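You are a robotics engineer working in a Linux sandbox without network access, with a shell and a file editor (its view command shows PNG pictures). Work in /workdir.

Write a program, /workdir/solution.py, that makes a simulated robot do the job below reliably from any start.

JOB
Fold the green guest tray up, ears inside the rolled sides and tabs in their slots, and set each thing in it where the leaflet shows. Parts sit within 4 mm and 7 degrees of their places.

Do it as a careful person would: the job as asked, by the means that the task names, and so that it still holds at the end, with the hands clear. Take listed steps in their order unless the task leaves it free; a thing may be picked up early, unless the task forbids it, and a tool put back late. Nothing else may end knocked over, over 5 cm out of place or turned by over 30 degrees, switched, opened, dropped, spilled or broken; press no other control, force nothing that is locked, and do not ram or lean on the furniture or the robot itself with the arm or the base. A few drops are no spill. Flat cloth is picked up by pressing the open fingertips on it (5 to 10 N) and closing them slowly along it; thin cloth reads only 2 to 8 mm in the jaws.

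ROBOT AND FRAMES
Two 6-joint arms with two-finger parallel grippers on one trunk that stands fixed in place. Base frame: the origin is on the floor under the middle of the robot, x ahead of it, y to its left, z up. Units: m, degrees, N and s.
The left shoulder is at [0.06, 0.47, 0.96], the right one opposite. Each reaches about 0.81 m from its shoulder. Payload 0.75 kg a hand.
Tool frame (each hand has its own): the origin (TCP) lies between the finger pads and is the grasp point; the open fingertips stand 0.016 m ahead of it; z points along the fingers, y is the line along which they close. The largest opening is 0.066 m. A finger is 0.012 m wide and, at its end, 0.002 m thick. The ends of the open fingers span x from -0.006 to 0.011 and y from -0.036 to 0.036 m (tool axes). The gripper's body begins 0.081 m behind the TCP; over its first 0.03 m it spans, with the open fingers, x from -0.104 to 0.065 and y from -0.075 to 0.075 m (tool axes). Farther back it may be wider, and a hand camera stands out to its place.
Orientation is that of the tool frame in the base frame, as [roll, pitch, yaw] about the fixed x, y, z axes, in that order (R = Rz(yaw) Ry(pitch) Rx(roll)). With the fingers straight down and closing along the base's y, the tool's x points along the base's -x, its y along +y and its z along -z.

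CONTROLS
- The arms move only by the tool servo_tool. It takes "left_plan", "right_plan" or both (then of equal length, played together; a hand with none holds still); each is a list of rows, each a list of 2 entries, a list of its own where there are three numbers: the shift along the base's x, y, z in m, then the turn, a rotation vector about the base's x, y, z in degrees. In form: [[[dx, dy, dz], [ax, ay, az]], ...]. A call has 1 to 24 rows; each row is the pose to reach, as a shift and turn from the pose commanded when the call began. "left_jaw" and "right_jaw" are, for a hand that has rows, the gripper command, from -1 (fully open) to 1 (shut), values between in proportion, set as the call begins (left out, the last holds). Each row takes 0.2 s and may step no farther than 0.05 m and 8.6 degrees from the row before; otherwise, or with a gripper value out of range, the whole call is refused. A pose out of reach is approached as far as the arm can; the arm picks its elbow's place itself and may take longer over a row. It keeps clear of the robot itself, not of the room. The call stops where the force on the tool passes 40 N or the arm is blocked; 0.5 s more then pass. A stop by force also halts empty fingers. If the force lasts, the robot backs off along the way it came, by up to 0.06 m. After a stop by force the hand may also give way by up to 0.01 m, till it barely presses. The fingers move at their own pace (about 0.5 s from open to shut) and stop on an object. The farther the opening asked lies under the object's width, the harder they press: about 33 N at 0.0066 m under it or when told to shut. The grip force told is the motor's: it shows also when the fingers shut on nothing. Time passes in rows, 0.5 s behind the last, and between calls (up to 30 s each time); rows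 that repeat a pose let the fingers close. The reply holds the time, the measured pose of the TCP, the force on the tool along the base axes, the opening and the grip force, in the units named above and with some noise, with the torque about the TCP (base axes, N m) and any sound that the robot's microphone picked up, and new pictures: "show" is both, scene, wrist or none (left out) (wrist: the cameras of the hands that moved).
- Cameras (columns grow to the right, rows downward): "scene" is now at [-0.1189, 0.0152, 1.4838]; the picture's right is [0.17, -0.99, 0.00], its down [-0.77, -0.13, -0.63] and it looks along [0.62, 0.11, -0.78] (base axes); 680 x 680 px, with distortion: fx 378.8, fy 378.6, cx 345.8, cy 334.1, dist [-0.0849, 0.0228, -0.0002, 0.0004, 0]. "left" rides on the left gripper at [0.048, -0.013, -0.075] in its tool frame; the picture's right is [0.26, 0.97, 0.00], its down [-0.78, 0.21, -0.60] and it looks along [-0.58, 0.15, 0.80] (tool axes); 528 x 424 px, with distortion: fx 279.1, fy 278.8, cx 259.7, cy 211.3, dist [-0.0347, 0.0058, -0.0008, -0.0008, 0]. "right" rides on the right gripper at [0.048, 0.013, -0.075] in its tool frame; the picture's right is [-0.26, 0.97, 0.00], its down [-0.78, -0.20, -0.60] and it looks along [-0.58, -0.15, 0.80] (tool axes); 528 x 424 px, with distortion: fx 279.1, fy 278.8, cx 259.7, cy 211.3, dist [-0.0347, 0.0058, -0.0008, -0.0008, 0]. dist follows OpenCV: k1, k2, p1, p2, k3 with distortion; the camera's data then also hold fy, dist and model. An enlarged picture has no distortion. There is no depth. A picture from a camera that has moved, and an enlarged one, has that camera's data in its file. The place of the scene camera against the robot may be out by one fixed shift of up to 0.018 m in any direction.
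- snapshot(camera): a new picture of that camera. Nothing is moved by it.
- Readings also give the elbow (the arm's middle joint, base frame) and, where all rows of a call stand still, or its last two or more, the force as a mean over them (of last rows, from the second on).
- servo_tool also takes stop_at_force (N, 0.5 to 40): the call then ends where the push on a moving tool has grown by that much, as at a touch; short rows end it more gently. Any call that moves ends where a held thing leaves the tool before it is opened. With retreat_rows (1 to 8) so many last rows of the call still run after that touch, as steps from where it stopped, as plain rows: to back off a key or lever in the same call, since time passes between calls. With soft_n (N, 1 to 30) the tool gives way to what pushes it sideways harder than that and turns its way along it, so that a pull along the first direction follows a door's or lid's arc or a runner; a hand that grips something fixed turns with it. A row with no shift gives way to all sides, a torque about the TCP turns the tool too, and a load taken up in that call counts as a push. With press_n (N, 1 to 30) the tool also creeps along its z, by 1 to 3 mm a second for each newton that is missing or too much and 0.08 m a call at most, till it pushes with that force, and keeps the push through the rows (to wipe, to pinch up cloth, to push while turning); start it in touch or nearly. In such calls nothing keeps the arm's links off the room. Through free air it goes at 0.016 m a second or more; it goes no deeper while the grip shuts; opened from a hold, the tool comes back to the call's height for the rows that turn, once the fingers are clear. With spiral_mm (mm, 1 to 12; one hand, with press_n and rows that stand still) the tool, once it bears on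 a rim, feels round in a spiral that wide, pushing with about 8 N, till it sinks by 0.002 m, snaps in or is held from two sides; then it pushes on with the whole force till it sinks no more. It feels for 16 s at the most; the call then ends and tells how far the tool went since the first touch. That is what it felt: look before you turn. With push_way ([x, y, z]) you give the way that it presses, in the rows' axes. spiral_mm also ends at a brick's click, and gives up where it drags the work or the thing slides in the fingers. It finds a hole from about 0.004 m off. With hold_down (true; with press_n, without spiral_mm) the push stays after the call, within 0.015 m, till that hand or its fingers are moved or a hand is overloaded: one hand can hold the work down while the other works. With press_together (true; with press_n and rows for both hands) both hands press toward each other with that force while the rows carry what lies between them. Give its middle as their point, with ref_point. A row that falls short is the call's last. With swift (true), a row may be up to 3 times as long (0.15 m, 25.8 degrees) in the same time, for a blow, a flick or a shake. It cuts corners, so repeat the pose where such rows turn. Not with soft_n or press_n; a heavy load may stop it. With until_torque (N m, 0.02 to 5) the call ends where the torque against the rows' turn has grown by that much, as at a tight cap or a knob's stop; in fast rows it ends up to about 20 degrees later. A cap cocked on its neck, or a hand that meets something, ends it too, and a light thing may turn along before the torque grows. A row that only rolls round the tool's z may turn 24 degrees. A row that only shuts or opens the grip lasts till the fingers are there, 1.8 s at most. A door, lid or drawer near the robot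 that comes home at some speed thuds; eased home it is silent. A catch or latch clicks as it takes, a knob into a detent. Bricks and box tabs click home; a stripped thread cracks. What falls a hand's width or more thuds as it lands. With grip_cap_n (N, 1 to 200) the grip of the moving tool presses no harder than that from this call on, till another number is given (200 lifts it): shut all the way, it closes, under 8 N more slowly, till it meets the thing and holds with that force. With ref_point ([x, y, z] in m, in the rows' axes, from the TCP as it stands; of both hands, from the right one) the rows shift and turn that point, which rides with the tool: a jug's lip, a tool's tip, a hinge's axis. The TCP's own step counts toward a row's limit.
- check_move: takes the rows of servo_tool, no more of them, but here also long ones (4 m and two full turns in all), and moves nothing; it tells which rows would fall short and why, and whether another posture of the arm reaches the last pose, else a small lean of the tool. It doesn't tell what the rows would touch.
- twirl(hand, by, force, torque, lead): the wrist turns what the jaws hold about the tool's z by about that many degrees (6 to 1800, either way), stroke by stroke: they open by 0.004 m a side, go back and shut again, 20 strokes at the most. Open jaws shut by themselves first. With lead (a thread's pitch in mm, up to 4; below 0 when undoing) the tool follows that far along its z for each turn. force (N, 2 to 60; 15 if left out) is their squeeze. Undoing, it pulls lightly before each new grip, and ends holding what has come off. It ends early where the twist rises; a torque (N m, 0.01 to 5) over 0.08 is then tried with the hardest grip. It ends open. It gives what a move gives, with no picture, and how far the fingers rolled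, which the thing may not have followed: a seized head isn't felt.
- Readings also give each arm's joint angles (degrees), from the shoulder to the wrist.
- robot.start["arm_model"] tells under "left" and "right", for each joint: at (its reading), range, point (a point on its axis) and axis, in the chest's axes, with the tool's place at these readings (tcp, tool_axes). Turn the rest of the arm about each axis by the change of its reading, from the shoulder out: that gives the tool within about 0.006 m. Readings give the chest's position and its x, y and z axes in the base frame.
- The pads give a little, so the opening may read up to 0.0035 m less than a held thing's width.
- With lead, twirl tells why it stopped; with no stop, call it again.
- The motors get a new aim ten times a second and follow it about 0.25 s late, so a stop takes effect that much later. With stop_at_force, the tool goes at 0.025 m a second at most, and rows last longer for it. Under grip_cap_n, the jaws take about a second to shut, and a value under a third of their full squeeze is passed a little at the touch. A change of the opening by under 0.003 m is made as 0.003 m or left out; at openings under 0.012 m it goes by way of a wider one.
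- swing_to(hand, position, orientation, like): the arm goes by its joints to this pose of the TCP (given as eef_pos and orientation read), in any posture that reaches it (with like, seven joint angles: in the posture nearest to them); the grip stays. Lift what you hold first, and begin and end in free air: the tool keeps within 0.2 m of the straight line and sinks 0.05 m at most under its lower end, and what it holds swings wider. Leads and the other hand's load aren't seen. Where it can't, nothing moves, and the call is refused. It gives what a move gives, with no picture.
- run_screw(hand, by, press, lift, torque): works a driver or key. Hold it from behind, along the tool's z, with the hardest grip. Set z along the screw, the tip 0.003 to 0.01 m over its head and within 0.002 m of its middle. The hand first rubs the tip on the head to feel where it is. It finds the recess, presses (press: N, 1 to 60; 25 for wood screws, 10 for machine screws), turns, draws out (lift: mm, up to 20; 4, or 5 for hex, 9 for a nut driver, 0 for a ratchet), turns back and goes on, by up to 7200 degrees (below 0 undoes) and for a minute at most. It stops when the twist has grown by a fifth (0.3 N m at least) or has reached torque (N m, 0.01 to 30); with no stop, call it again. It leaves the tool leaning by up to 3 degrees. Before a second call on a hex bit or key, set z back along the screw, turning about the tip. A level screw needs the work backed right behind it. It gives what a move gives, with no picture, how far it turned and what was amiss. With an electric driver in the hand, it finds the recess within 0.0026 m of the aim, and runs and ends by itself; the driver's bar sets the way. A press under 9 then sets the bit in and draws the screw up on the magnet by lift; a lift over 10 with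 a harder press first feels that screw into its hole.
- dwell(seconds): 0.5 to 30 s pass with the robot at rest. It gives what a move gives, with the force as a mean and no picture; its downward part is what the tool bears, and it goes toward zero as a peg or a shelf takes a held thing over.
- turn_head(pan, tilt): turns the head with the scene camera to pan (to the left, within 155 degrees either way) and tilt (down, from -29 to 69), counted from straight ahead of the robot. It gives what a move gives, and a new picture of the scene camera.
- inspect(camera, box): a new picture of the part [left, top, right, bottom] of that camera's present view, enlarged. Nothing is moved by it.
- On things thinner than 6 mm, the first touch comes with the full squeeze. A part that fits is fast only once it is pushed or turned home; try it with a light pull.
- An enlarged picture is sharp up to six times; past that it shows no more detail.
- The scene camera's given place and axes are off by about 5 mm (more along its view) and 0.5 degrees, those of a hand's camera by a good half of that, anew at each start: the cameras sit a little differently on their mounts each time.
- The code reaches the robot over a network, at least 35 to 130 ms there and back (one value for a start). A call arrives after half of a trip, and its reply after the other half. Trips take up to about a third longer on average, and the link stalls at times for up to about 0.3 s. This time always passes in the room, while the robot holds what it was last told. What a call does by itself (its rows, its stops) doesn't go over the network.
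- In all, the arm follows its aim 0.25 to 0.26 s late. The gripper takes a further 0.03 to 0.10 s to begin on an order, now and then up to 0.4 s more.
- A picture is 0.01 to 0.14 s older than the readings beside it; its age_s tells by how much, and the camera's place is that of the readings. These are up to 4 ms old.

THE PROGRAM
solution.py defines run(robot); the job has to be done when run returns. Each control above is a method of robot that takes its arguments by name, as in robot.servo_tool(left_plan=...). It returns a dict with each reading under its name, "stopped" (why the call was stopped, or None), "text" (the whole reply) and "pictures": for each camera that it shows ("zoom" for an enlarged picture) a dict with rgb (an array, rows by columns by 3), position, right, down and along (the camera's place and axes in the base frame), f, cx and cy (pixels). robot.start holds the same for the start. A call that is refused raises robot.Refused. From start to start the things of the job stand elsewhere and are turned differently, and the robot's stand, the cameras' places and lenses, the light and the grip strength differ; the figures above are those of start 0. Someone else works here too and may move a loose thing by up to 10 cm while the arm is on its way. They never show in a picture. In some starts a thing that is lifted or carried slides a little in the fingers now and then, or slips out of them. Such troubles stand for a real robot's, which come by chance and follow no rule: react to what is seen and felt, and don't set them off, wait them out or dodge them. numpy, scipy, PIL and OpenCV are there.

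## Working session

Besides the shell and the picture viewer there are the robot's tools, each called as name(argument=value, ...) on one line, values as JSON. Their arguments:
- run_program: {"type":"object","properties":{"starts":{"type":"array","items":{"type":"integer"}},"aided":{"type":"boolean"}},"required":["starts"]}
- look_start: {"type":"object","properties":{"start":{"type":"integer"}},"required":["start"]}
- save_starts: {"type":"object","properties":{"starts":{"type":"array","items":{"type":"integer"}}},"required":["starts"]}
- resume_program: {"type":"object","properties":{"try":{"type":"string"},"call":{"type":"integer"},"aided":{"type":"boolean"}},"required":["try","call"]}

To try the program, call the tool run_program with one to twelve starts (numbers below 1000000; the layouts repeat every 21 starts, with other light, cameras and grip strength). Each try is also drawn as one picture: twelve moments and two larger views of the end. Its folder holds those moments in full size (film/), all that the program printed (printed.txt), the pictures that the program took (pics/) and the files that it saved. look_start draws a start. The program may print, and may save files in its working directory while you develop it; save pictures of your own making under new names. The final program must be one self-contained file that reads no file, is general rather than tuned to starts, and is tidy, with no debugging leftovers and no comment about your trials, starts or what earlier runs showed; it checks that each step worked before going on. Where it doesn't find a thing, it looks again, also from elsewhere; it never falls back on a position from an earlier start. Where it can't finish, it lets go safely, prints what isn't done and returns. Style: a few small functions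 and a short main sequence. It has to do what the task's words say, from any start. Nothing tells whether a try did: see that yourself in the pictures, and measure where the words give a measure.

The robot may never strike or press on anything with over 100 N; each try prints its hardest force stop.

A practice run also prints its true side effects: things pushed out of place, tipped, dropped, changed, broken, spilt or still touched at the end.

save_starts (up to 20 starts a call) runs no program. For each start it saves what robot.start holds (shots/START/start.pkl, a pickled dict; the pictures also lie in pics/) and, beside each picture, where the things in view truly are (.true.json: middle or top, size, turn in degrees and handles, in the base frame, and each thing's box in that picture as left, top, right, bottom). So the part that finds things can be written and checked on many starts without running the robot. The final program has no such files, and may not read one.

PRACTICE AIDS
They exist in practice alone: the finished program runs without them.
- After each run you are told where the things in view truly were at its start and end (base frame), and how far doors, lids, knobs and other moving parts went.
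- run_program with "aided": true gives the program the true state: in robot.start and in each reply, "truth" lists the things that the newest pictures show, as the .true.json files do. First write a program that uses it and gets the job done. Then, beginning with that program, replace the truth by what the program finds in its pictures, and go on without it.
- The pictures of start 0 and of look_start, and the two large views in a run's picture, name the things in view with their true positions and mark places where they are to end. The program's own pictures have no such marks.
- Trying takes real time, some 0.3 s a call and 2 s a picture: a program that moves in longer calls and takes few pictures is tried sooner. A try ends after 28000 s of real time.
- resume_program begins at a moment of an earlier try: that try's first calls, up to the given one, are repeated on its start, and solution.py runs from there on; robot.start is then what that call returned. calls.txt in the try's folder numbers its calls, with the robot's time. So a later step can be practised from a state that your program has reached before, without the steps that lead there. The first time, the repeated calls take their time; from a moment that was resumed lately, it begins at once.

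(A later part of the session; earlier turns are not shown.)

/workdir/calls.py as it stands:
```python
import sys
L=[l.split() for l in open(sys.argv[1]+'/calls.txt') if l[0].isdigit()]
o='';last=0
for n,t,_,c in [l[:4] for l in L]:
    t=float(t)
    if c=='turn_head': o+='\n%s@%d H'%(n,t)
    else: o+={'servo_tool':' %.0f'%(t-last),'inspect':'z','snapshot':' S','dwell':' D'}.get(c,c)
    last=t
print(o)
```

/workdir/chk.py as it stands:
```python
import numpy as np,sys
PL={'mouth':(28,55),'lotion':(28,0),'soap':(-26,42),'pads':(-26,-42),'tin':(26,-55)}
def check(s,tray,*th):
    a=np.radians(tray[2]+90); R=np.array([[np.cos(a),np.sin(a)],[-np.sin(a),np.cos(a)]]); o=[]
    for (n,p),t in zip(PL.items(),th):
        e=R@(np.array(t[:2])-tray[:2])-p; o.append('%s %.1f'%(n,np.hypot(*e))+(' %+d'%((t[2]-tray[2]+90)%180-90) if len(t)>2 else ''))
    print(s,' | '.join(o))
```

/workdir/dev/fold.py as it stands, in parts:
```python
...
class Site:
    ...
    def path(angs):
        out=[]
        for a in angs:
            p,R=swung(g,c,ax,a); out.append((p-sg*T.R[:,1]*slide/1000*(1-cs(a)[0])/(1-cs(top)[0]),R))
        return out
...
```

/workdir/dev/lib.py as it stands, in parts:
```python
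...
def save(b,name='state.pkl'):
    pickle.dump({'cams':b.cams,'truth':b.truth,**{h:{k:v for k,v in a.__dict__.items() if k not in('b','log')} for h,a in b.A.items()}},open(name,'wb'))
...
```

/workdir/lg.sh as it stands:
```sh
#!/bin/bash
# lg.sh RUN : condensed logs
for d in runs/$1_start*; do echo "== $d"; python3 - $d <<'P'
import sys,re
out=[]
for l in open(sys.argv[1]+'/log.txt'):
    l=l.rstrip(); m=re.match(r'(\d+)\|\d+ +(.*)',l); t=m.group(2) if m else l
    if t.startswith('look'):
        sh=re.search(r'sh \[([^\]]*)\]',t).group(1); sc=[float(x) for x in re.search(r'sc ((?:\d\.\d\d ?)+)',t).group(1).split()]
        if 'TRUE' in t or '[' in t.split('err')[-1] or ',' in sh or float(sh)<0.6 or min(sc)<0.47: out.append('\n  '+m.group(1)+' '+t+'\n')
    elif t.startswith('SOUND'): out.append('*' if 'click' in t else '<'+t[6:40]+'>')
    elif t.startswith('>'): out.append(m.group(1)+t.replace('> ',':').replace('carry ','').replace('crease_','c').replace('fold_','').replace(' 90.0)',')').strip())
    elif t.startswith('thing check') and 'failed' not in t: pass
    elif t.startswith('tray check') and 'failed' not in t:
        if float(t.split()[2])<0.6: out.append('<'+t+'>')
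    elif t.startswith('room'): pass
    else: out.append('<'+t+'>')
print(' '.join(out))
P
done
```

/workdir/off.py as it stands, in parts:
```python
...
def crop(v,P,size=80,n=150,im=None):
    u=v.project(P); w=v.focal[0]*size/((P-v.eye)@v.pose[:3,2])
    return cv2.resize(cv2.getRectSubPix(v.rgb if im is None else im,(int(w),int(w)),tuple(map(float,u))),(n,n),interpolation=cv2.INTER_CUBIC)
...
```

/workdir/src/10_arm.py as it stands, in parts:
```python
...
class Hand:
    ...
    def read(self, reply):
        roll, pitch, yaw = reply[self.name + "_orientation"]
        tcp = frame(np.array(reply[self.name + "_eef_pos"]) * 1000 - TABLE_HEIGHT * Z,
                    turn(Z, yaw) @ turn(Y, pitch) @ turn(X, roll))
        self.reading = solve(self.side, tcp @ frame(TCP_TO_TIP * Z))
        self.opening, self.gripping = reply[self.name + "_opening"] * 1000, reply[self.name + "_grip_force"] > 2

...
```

```bash
cd /workdir && cat > c087.py <<'E'
exec(open('chk.py').read())
check(115,(424,32,-90),(452,86),(449,33),(398,74,90),(399,-9,90),(450,-21))
check(125,(388,2,-94),(419,55),(416,1),(365,47,86),(360,-38,86),(408,-55))
check(126,(426,23,-86),(451,79),(453,24),(398,62,-86),(405,-20,-86),(456,-30))
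check(127,(416,62,-89),(444,116),(444,62),(390,104,91),(390,19,91),(442,6))
check(128,(416,-5,-90),(443,49),(444,-4),(391,36,90),(392,-47,91),(443,-58))
check(129,(421,5,-90),(447,61),(448,6),(396,47,-90),(394,-38,91),(448,-50))
check(130,(391,82,-92),(420,137),(419,80),(368,125,-91),(365,39,87),(417,26))
check(131,(386,-27,-90),(413,30),(413,-26),(360,15,89),(362,-67,-90),(411,-81))
check(132,(367,-15,-89),(393,41),(393,-15),(342,27,-90),(342,-58,90),(393,-69))
check(133,(419,-60,-88),(446,-4),(447,-60),(393,-18,92),(397,-103,92),(448,-114))
check(134,(388,-15,-93),(419,37),(416,-18),(366,28,-93),(360,-55,86),(410,-71))
check(135,(386,39,-90),(416,93),(414,37),(361,80,-90),(361,-3,90),(412,-17))
E
python c087.py; cat > ends.py <<'E'
import glob,os,sys
from PIL import Image,ImageDraw
R=sorted(glob.glob(f'runs/{sys.argv[1]}_start*')); o=Image.new('RGB',(1600,290*((len(R)+3)//4)))
for i,r in enumerate(R):
    N=sorted(glob.glob(r+'/pics/*.png')); k=max(j for j,n in enumerate(N) if n.endswith('scene.png'))
    im=Image.open(N[k+1]).convert('RGB'); w,h=im.size; im=im.crop((int(w*.1),int(h*.17),int(w*.9),int(h*.75))).resize((400,290),Image.LANCZOS)
    ImageDraw.Draw(im).text((4,4),r[-3:],fill='red'); o.paste(im,(i%4*400,i//4*290))
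o.save('ends.png')
E
python ends.py 087; python calls.py runs/087_start134 | cut -c1-160; python calls.py runs/087_start132 | cut -c1-160 | head -20
```

```text
115 mouth 1.0 | lotion 3.2 | soap 0.0 +0 | pads 1.4 +0 | tin 2.0
125 mouth 0.8 | lotion 1.0 | soap 1.3 +0 | pads 0.9 +0 | tin 2.1
126 mouth 1.2 | lotion 1.3 | soap 1.4 +0 | pads 2.1 +0 | tin 0.2
127 mouth 1.8 | lotion 0.5 | soap 0.9 +0 | pads 0.9 +0 | tin 1.7
128 mouth 1.4 | lotion 1.0 | soap 1.4 +0 | pads 2.0 +1 | tin 2.2
129 mouth 2.2 | lotion 1.4 | soap 1.0 +0 | pads 1.4 +1 | tin 1.0
130 mouth 1.4 | lotion 1.0 | soap 1.5 +1 | pads 2.4 -1 | tin 1.9
131 mouth 2.2 | lotion 1.4 | soap 0.0 -1 | pads 2.8 +0 | tin 1.4
132 mouth 1.2 | lotion 2.1 | soap 1.8 -1 | pads 0.6 -1 | tin 1.1
133 mouth 0.9 | lotion 1.0 | soap 1.7 +0 | pads 2.5 +0 | tin 1.1
134 mouth 1.5 | lotion 1.5 | soap 1.8 +0 | pads 0.6 -1 | tin 1.1
135 mouth 2.2 | lotion 2.0 | soap 1.4 +0 | pads 1.0 +0 | tin 1.0
 4 4
3@9 Hz
5@10 Hz 5 1 1 S 2 S 3 S 5 1 S 5 S 4 S 4 1 1 1 S 4 S 5 3 5 2 1 1 S 2 S 2 S 6 1 1 1 S 4 S 4 S 4 S 4 S 6 1zzz
58@129 Hzzz 12 S 3 1 1 1 1 5 1 5
72@164 Hzzz 12 S 3 1 1 1 2 5 1 S 3 1 2 5 2 D 3 3 5 5
96@232 Hzzz 14 S 3 1 1 2 1 4 1 2 5
111@272 Hzzz 14 S 3 1 1 2 5 S 3 1 2 1 1 6 2 D 3 2 2 2 5 5
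137@349 Hzzz 13 S 3 2 5 1 S 3 1 1 2 1 5 D 3 3 5 5
159@418 Hzzz 14 S 3 1 2 1 2 5 S 3 1 4 2 1 1 3 1 2 5 5
183@483 Hzzz 14 S 3 2 1 1 1 2 5 S 3 1 4 2 1 1 3 1 2 4 4
208@550 Hzzz 14 S 3 2 2 4 S 3 1 1 4 2 1 1 3 1 2 5 4
231@613 Hzzz 11 S 3 2 2 5 S 3 1 1 1 4 2 1 1 3 1 2 4 4
255@673 Hzzz 12 1 S 3 1 1 2 1 1 1 5 5 D 6 1 2 6 1
277@738 Hzzz 13 S 3 1 2 1 1 1 6 5 D 6 1 2 5
296@801 Hzzz 13 S 3 2 1 1 2 4 S 3 1 1 3 1 1 1 4 1 2 1 1 2 1 1 5 2 1 2 4 4
330@880 Hzzz 13 S 3 1 1 2 1 1 1 1 2 4 S 3 1 1 3 1 1 1 4 1 2 1 1 2 2 5 4
363@951 Hzzz 14 S 3 1 1 1 1 2 1 1 4 1 1 2 5
382@996 Hzzz 14 S 3 1 2 1 1 1 2 4 S 3 1 1 1 2 2 1 1 4 1 2 2 2 6 4
412@1066 Hzzz 12 S 3 1 1 1 2 1 2 4 S 2 5 4
430@1111 Hzzz 13 S 3 1 1 1 1 1 2 1 2 3 S 3 1 1 1 1 1 5 1 2 1 2 2 1 1 6 2 1 2 4 4
467@1190 Hzzz 14 4 3 1 1 S 2 5 4
480@1227 Hzzz 14 4 3 1 1 S 2 3 1 1 3 5 3 S 3 1 1 1 1 1 3 1 1 1 1 1 1 3 5 2
514@1301 Hzzz 15 3 3 1 1 S 2 1 1 3 1 3 5 5 5 5 S 3 1 1 1 3 1 1 2 3 5 4
546@1385 Hzzz 15 4 3 1 S 2 1 1 3 1 1 1 1 3 5 2 S 3 1 1 1 3 1 2 3 5 1
577@1455 Hzzz 14 3 3 1 1 S 2 1 1 1 3 1 1 1 1 3 1 3 1 1 1 3 2 3 5 3
607@1519 Hzzz 12 3 1 1 1 1 S 3 3 1 1 3 3 S 3 1 1 1 3 1 1 3 5
634@1576 Hzzz 14 3 1 1 1 S 4 3 1 1 1 3 3 S 3 1 1 1 3 1 1 1 1 2 4 5
664@1638 Hzzz
 4 4
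3@9 Hz
5@11 Hz 6 1 1 1 1 S 2 S 3 S 5 1 1 S 5 S 4 S 4 1 1 S 4 S 5 2 5 1 1 1 1 S 2 S 2 S 5 1 S 5 S 4 S 4 1 S 4 S 5 1zzz
60@130 Hzzz 12 S 3 5 3 5
70@163 Hzzz 12 S 3 5 5
79@192 Hzzz 26 S 3 2 5 1 S 3 1 2 1 5 1 D 3 3 6 1 4
102@273 Hzzz 14 S 3 1 1 1 2 4 1 1 2 5
118@314 Hzzz 13 S 3 1 1 1 2 5 S 3 1 1 1 2 1 1 1 5 2 D 3 2 2 2 5 5
148@394 Hzzz 14 S 3 1 1 2 5 S 3 1 1 1 2 1 1 5 D 3 3 5 5
173@468 Hzzz 15 S 3 1 1 2 1 2 5 S 3 1 1 4 2 1 2 3 1 2 5 5
199@537 Hzzz 13 S 3 1 2 1 2 4 S 3 1 1 1 1 4 2 1 1 3 1 2 4 5
226@603 Hzzz 12 S 3 2 1 2 5 S 3 1 4 2 1 1 3 1 2 5 5
249@662 Hzzz 11 S 3 2 2 5 S 3 1 1 1 1 2 2 5 5
269@714 Hzzz 12 S 3 1 1 2 1 2 4 S 3 1 1 1 1 1 4 2 1 1 3 1 2 4 4
298@780 Hzzz 13 1 S 3 1 1 1 1 1 2 6 5 D 5 1 2 5 1
320@845 Hzzz 14 S 3 1 1 1 2 1 1 5 5 D 5 1 2 5
340@911 Hzzz 13 S 3 1 1 1 1 2 2 4 S 3 1 1 3 1 1 1 4 1 2 1 1 2 1 1 5 2 1 2 4 4
376@991 Hzzz 13 S 3 2 1 1 2 4 S 3 1 3 1 1 1 4 1 2 1 1 2 1 1 5 2 1 2 4 4
409@1068 Hzzz 15 4 2 S 2 1 3 1 3 6 4 S 3 1 1 3 1 1 1 3 6 2
435@1135 Hzzz 14 3 1 1 S 2 3 1 1 3 5 S 3 1 1 1 1 3 1 3 5 1
```

View /workdir/ends.png

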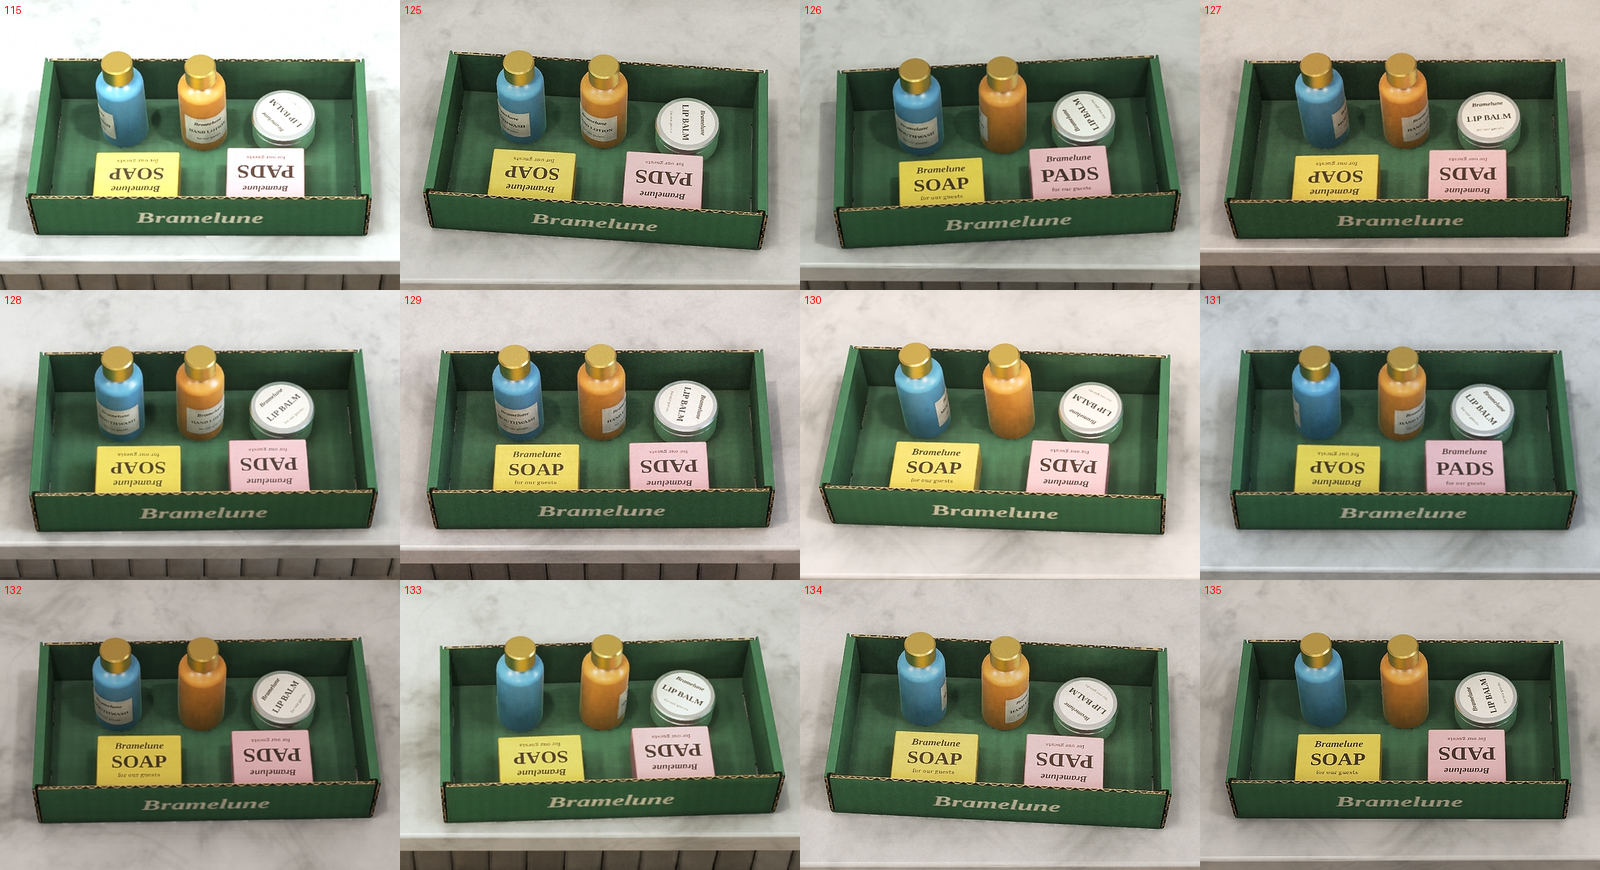

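```bash
cd /workdir && cat > seq.py <<'E'
import glob,os,sys
from PIL import Image,ImageDraw
items=[]
for a in sys.argv[1:]:
    r,i,j=a.split(':'); N=sorted(glob.glob(f'runs/{r}/pics/*.png')); K=[k for k,n in enumerate(N) if n.endswith('scene.png')][3:]
    for m in range(int(i),int(j)):
        items.append((r,N[K[m]+1])); items+=[(r,n) for n in N[K[m]+1:K[m+1]] if n.endswith(('left.png','right.png'))][-1:]
o=Image.new('RGB',(1680,330*((len(items)+3)//4)))
for i,(r,n) in enumerate(items):
    im=Image.open(n).convert('RGB'); w,h=im.size
    if 'zoom' in n: im=im.crop((int(w*.08),int(h*.17),int(w*.92),int(h*.83)))
    im=im.resize((420,330),Image.LANCZOS); ImageDraw.Draw(im).text((4,4),r[-3:]+' '+os.path.basename(n),fill='red'); o.paste(im,(i%4*420,i//4*330))
o.save('seq.png')
E
python seq.py 087_start132:8:11 087_start134:12:17
```

```text
(no output)
```

View /workdir/seq.png

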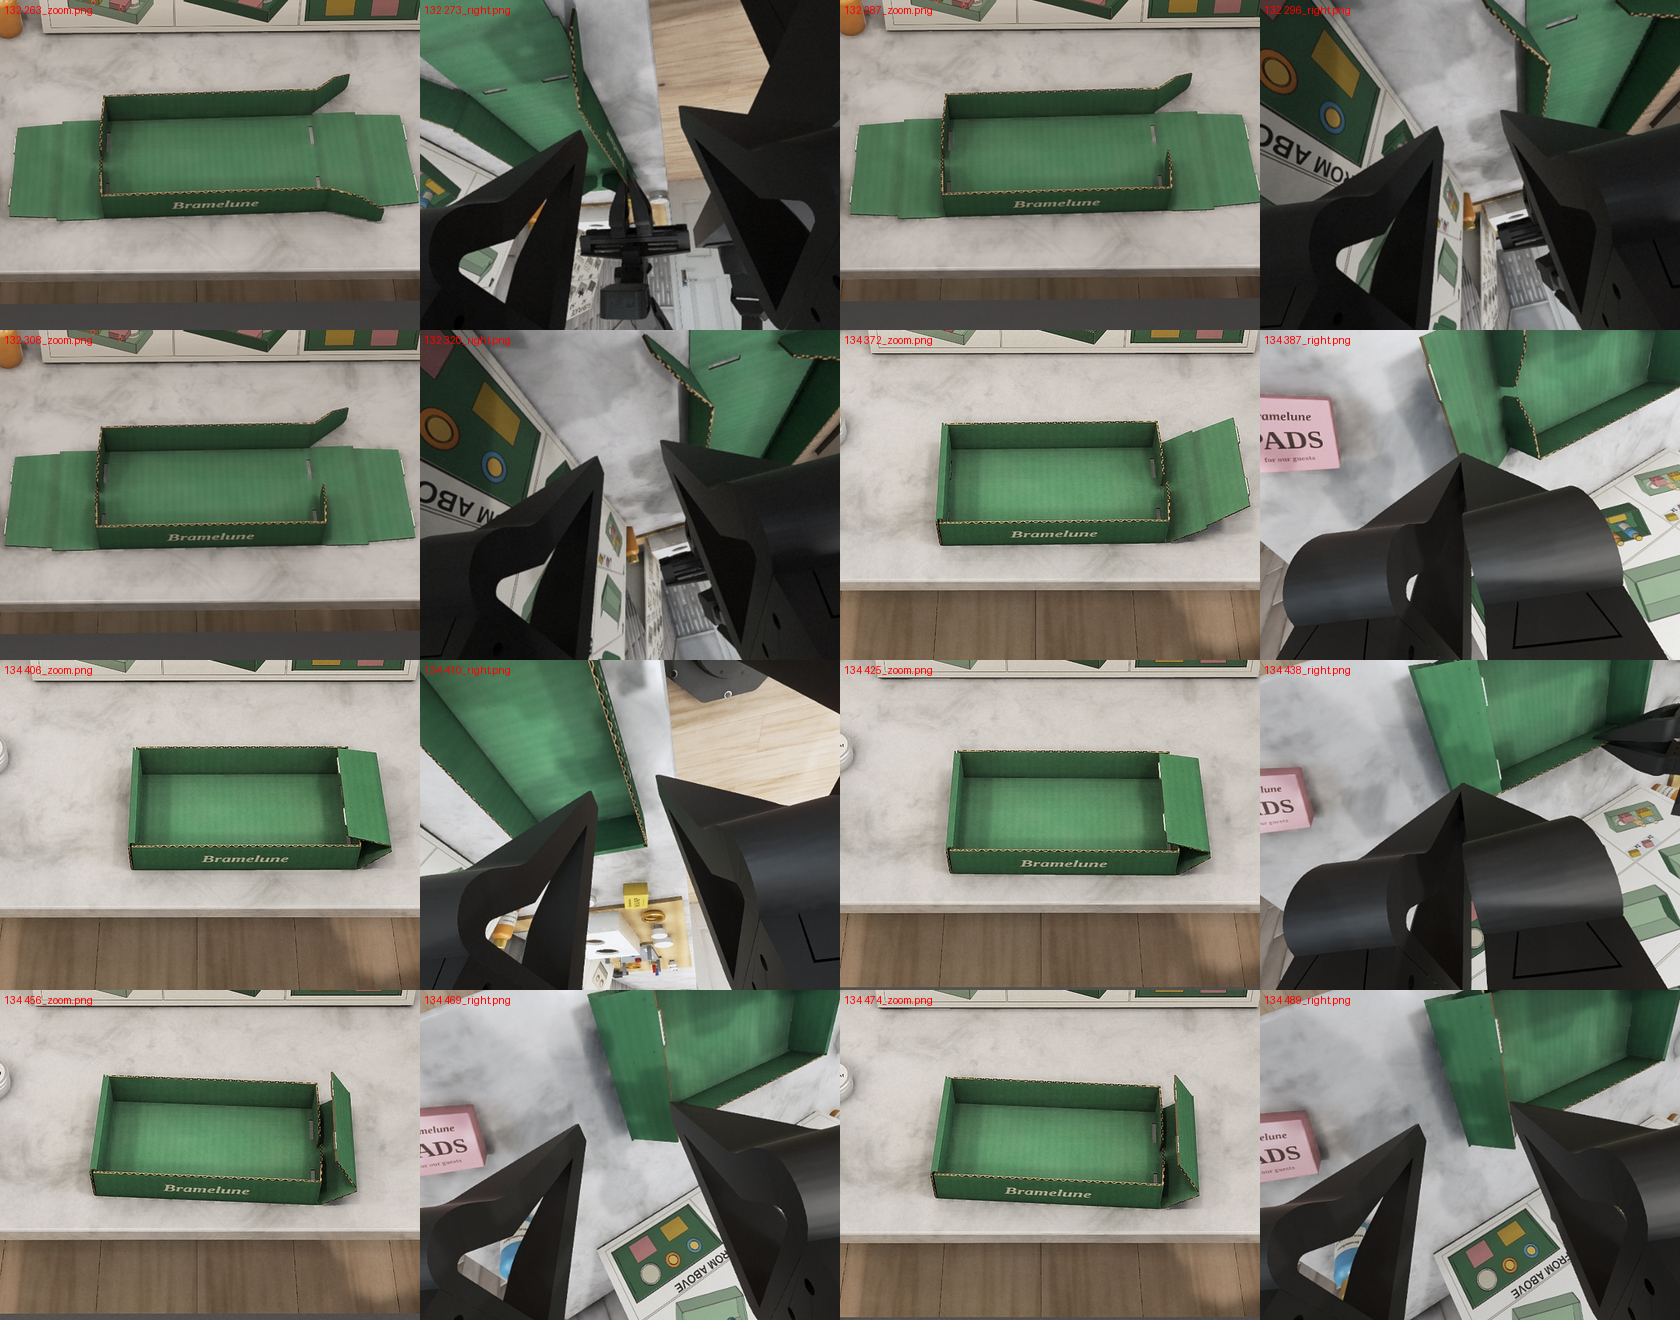

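```bash
cd /workdir && cmp solution.py sol_final_087.py && echo same && python -m py_compile solution.py && wc -l solution.py && grep -n -i -E "truth|open\(|pickle|\.save\(|imwrite|imread|np\.load|start [0-9]|trial|debug|TODO" solution.py; echo ---; ./lg.sh 087 2>/dev/null | tail -80
```

```text
same
1989 solution.py
---
== runs/087_start115
== runs/087_start125
== runs/087_start126
== runs/087_start127
== runs/087_start128
== runs/087_start129
== runs/087_start130
== runs/087_start131
== runs/087_start132
== runs/087_start133
== runs/087_start134
== runs/087_start135
```

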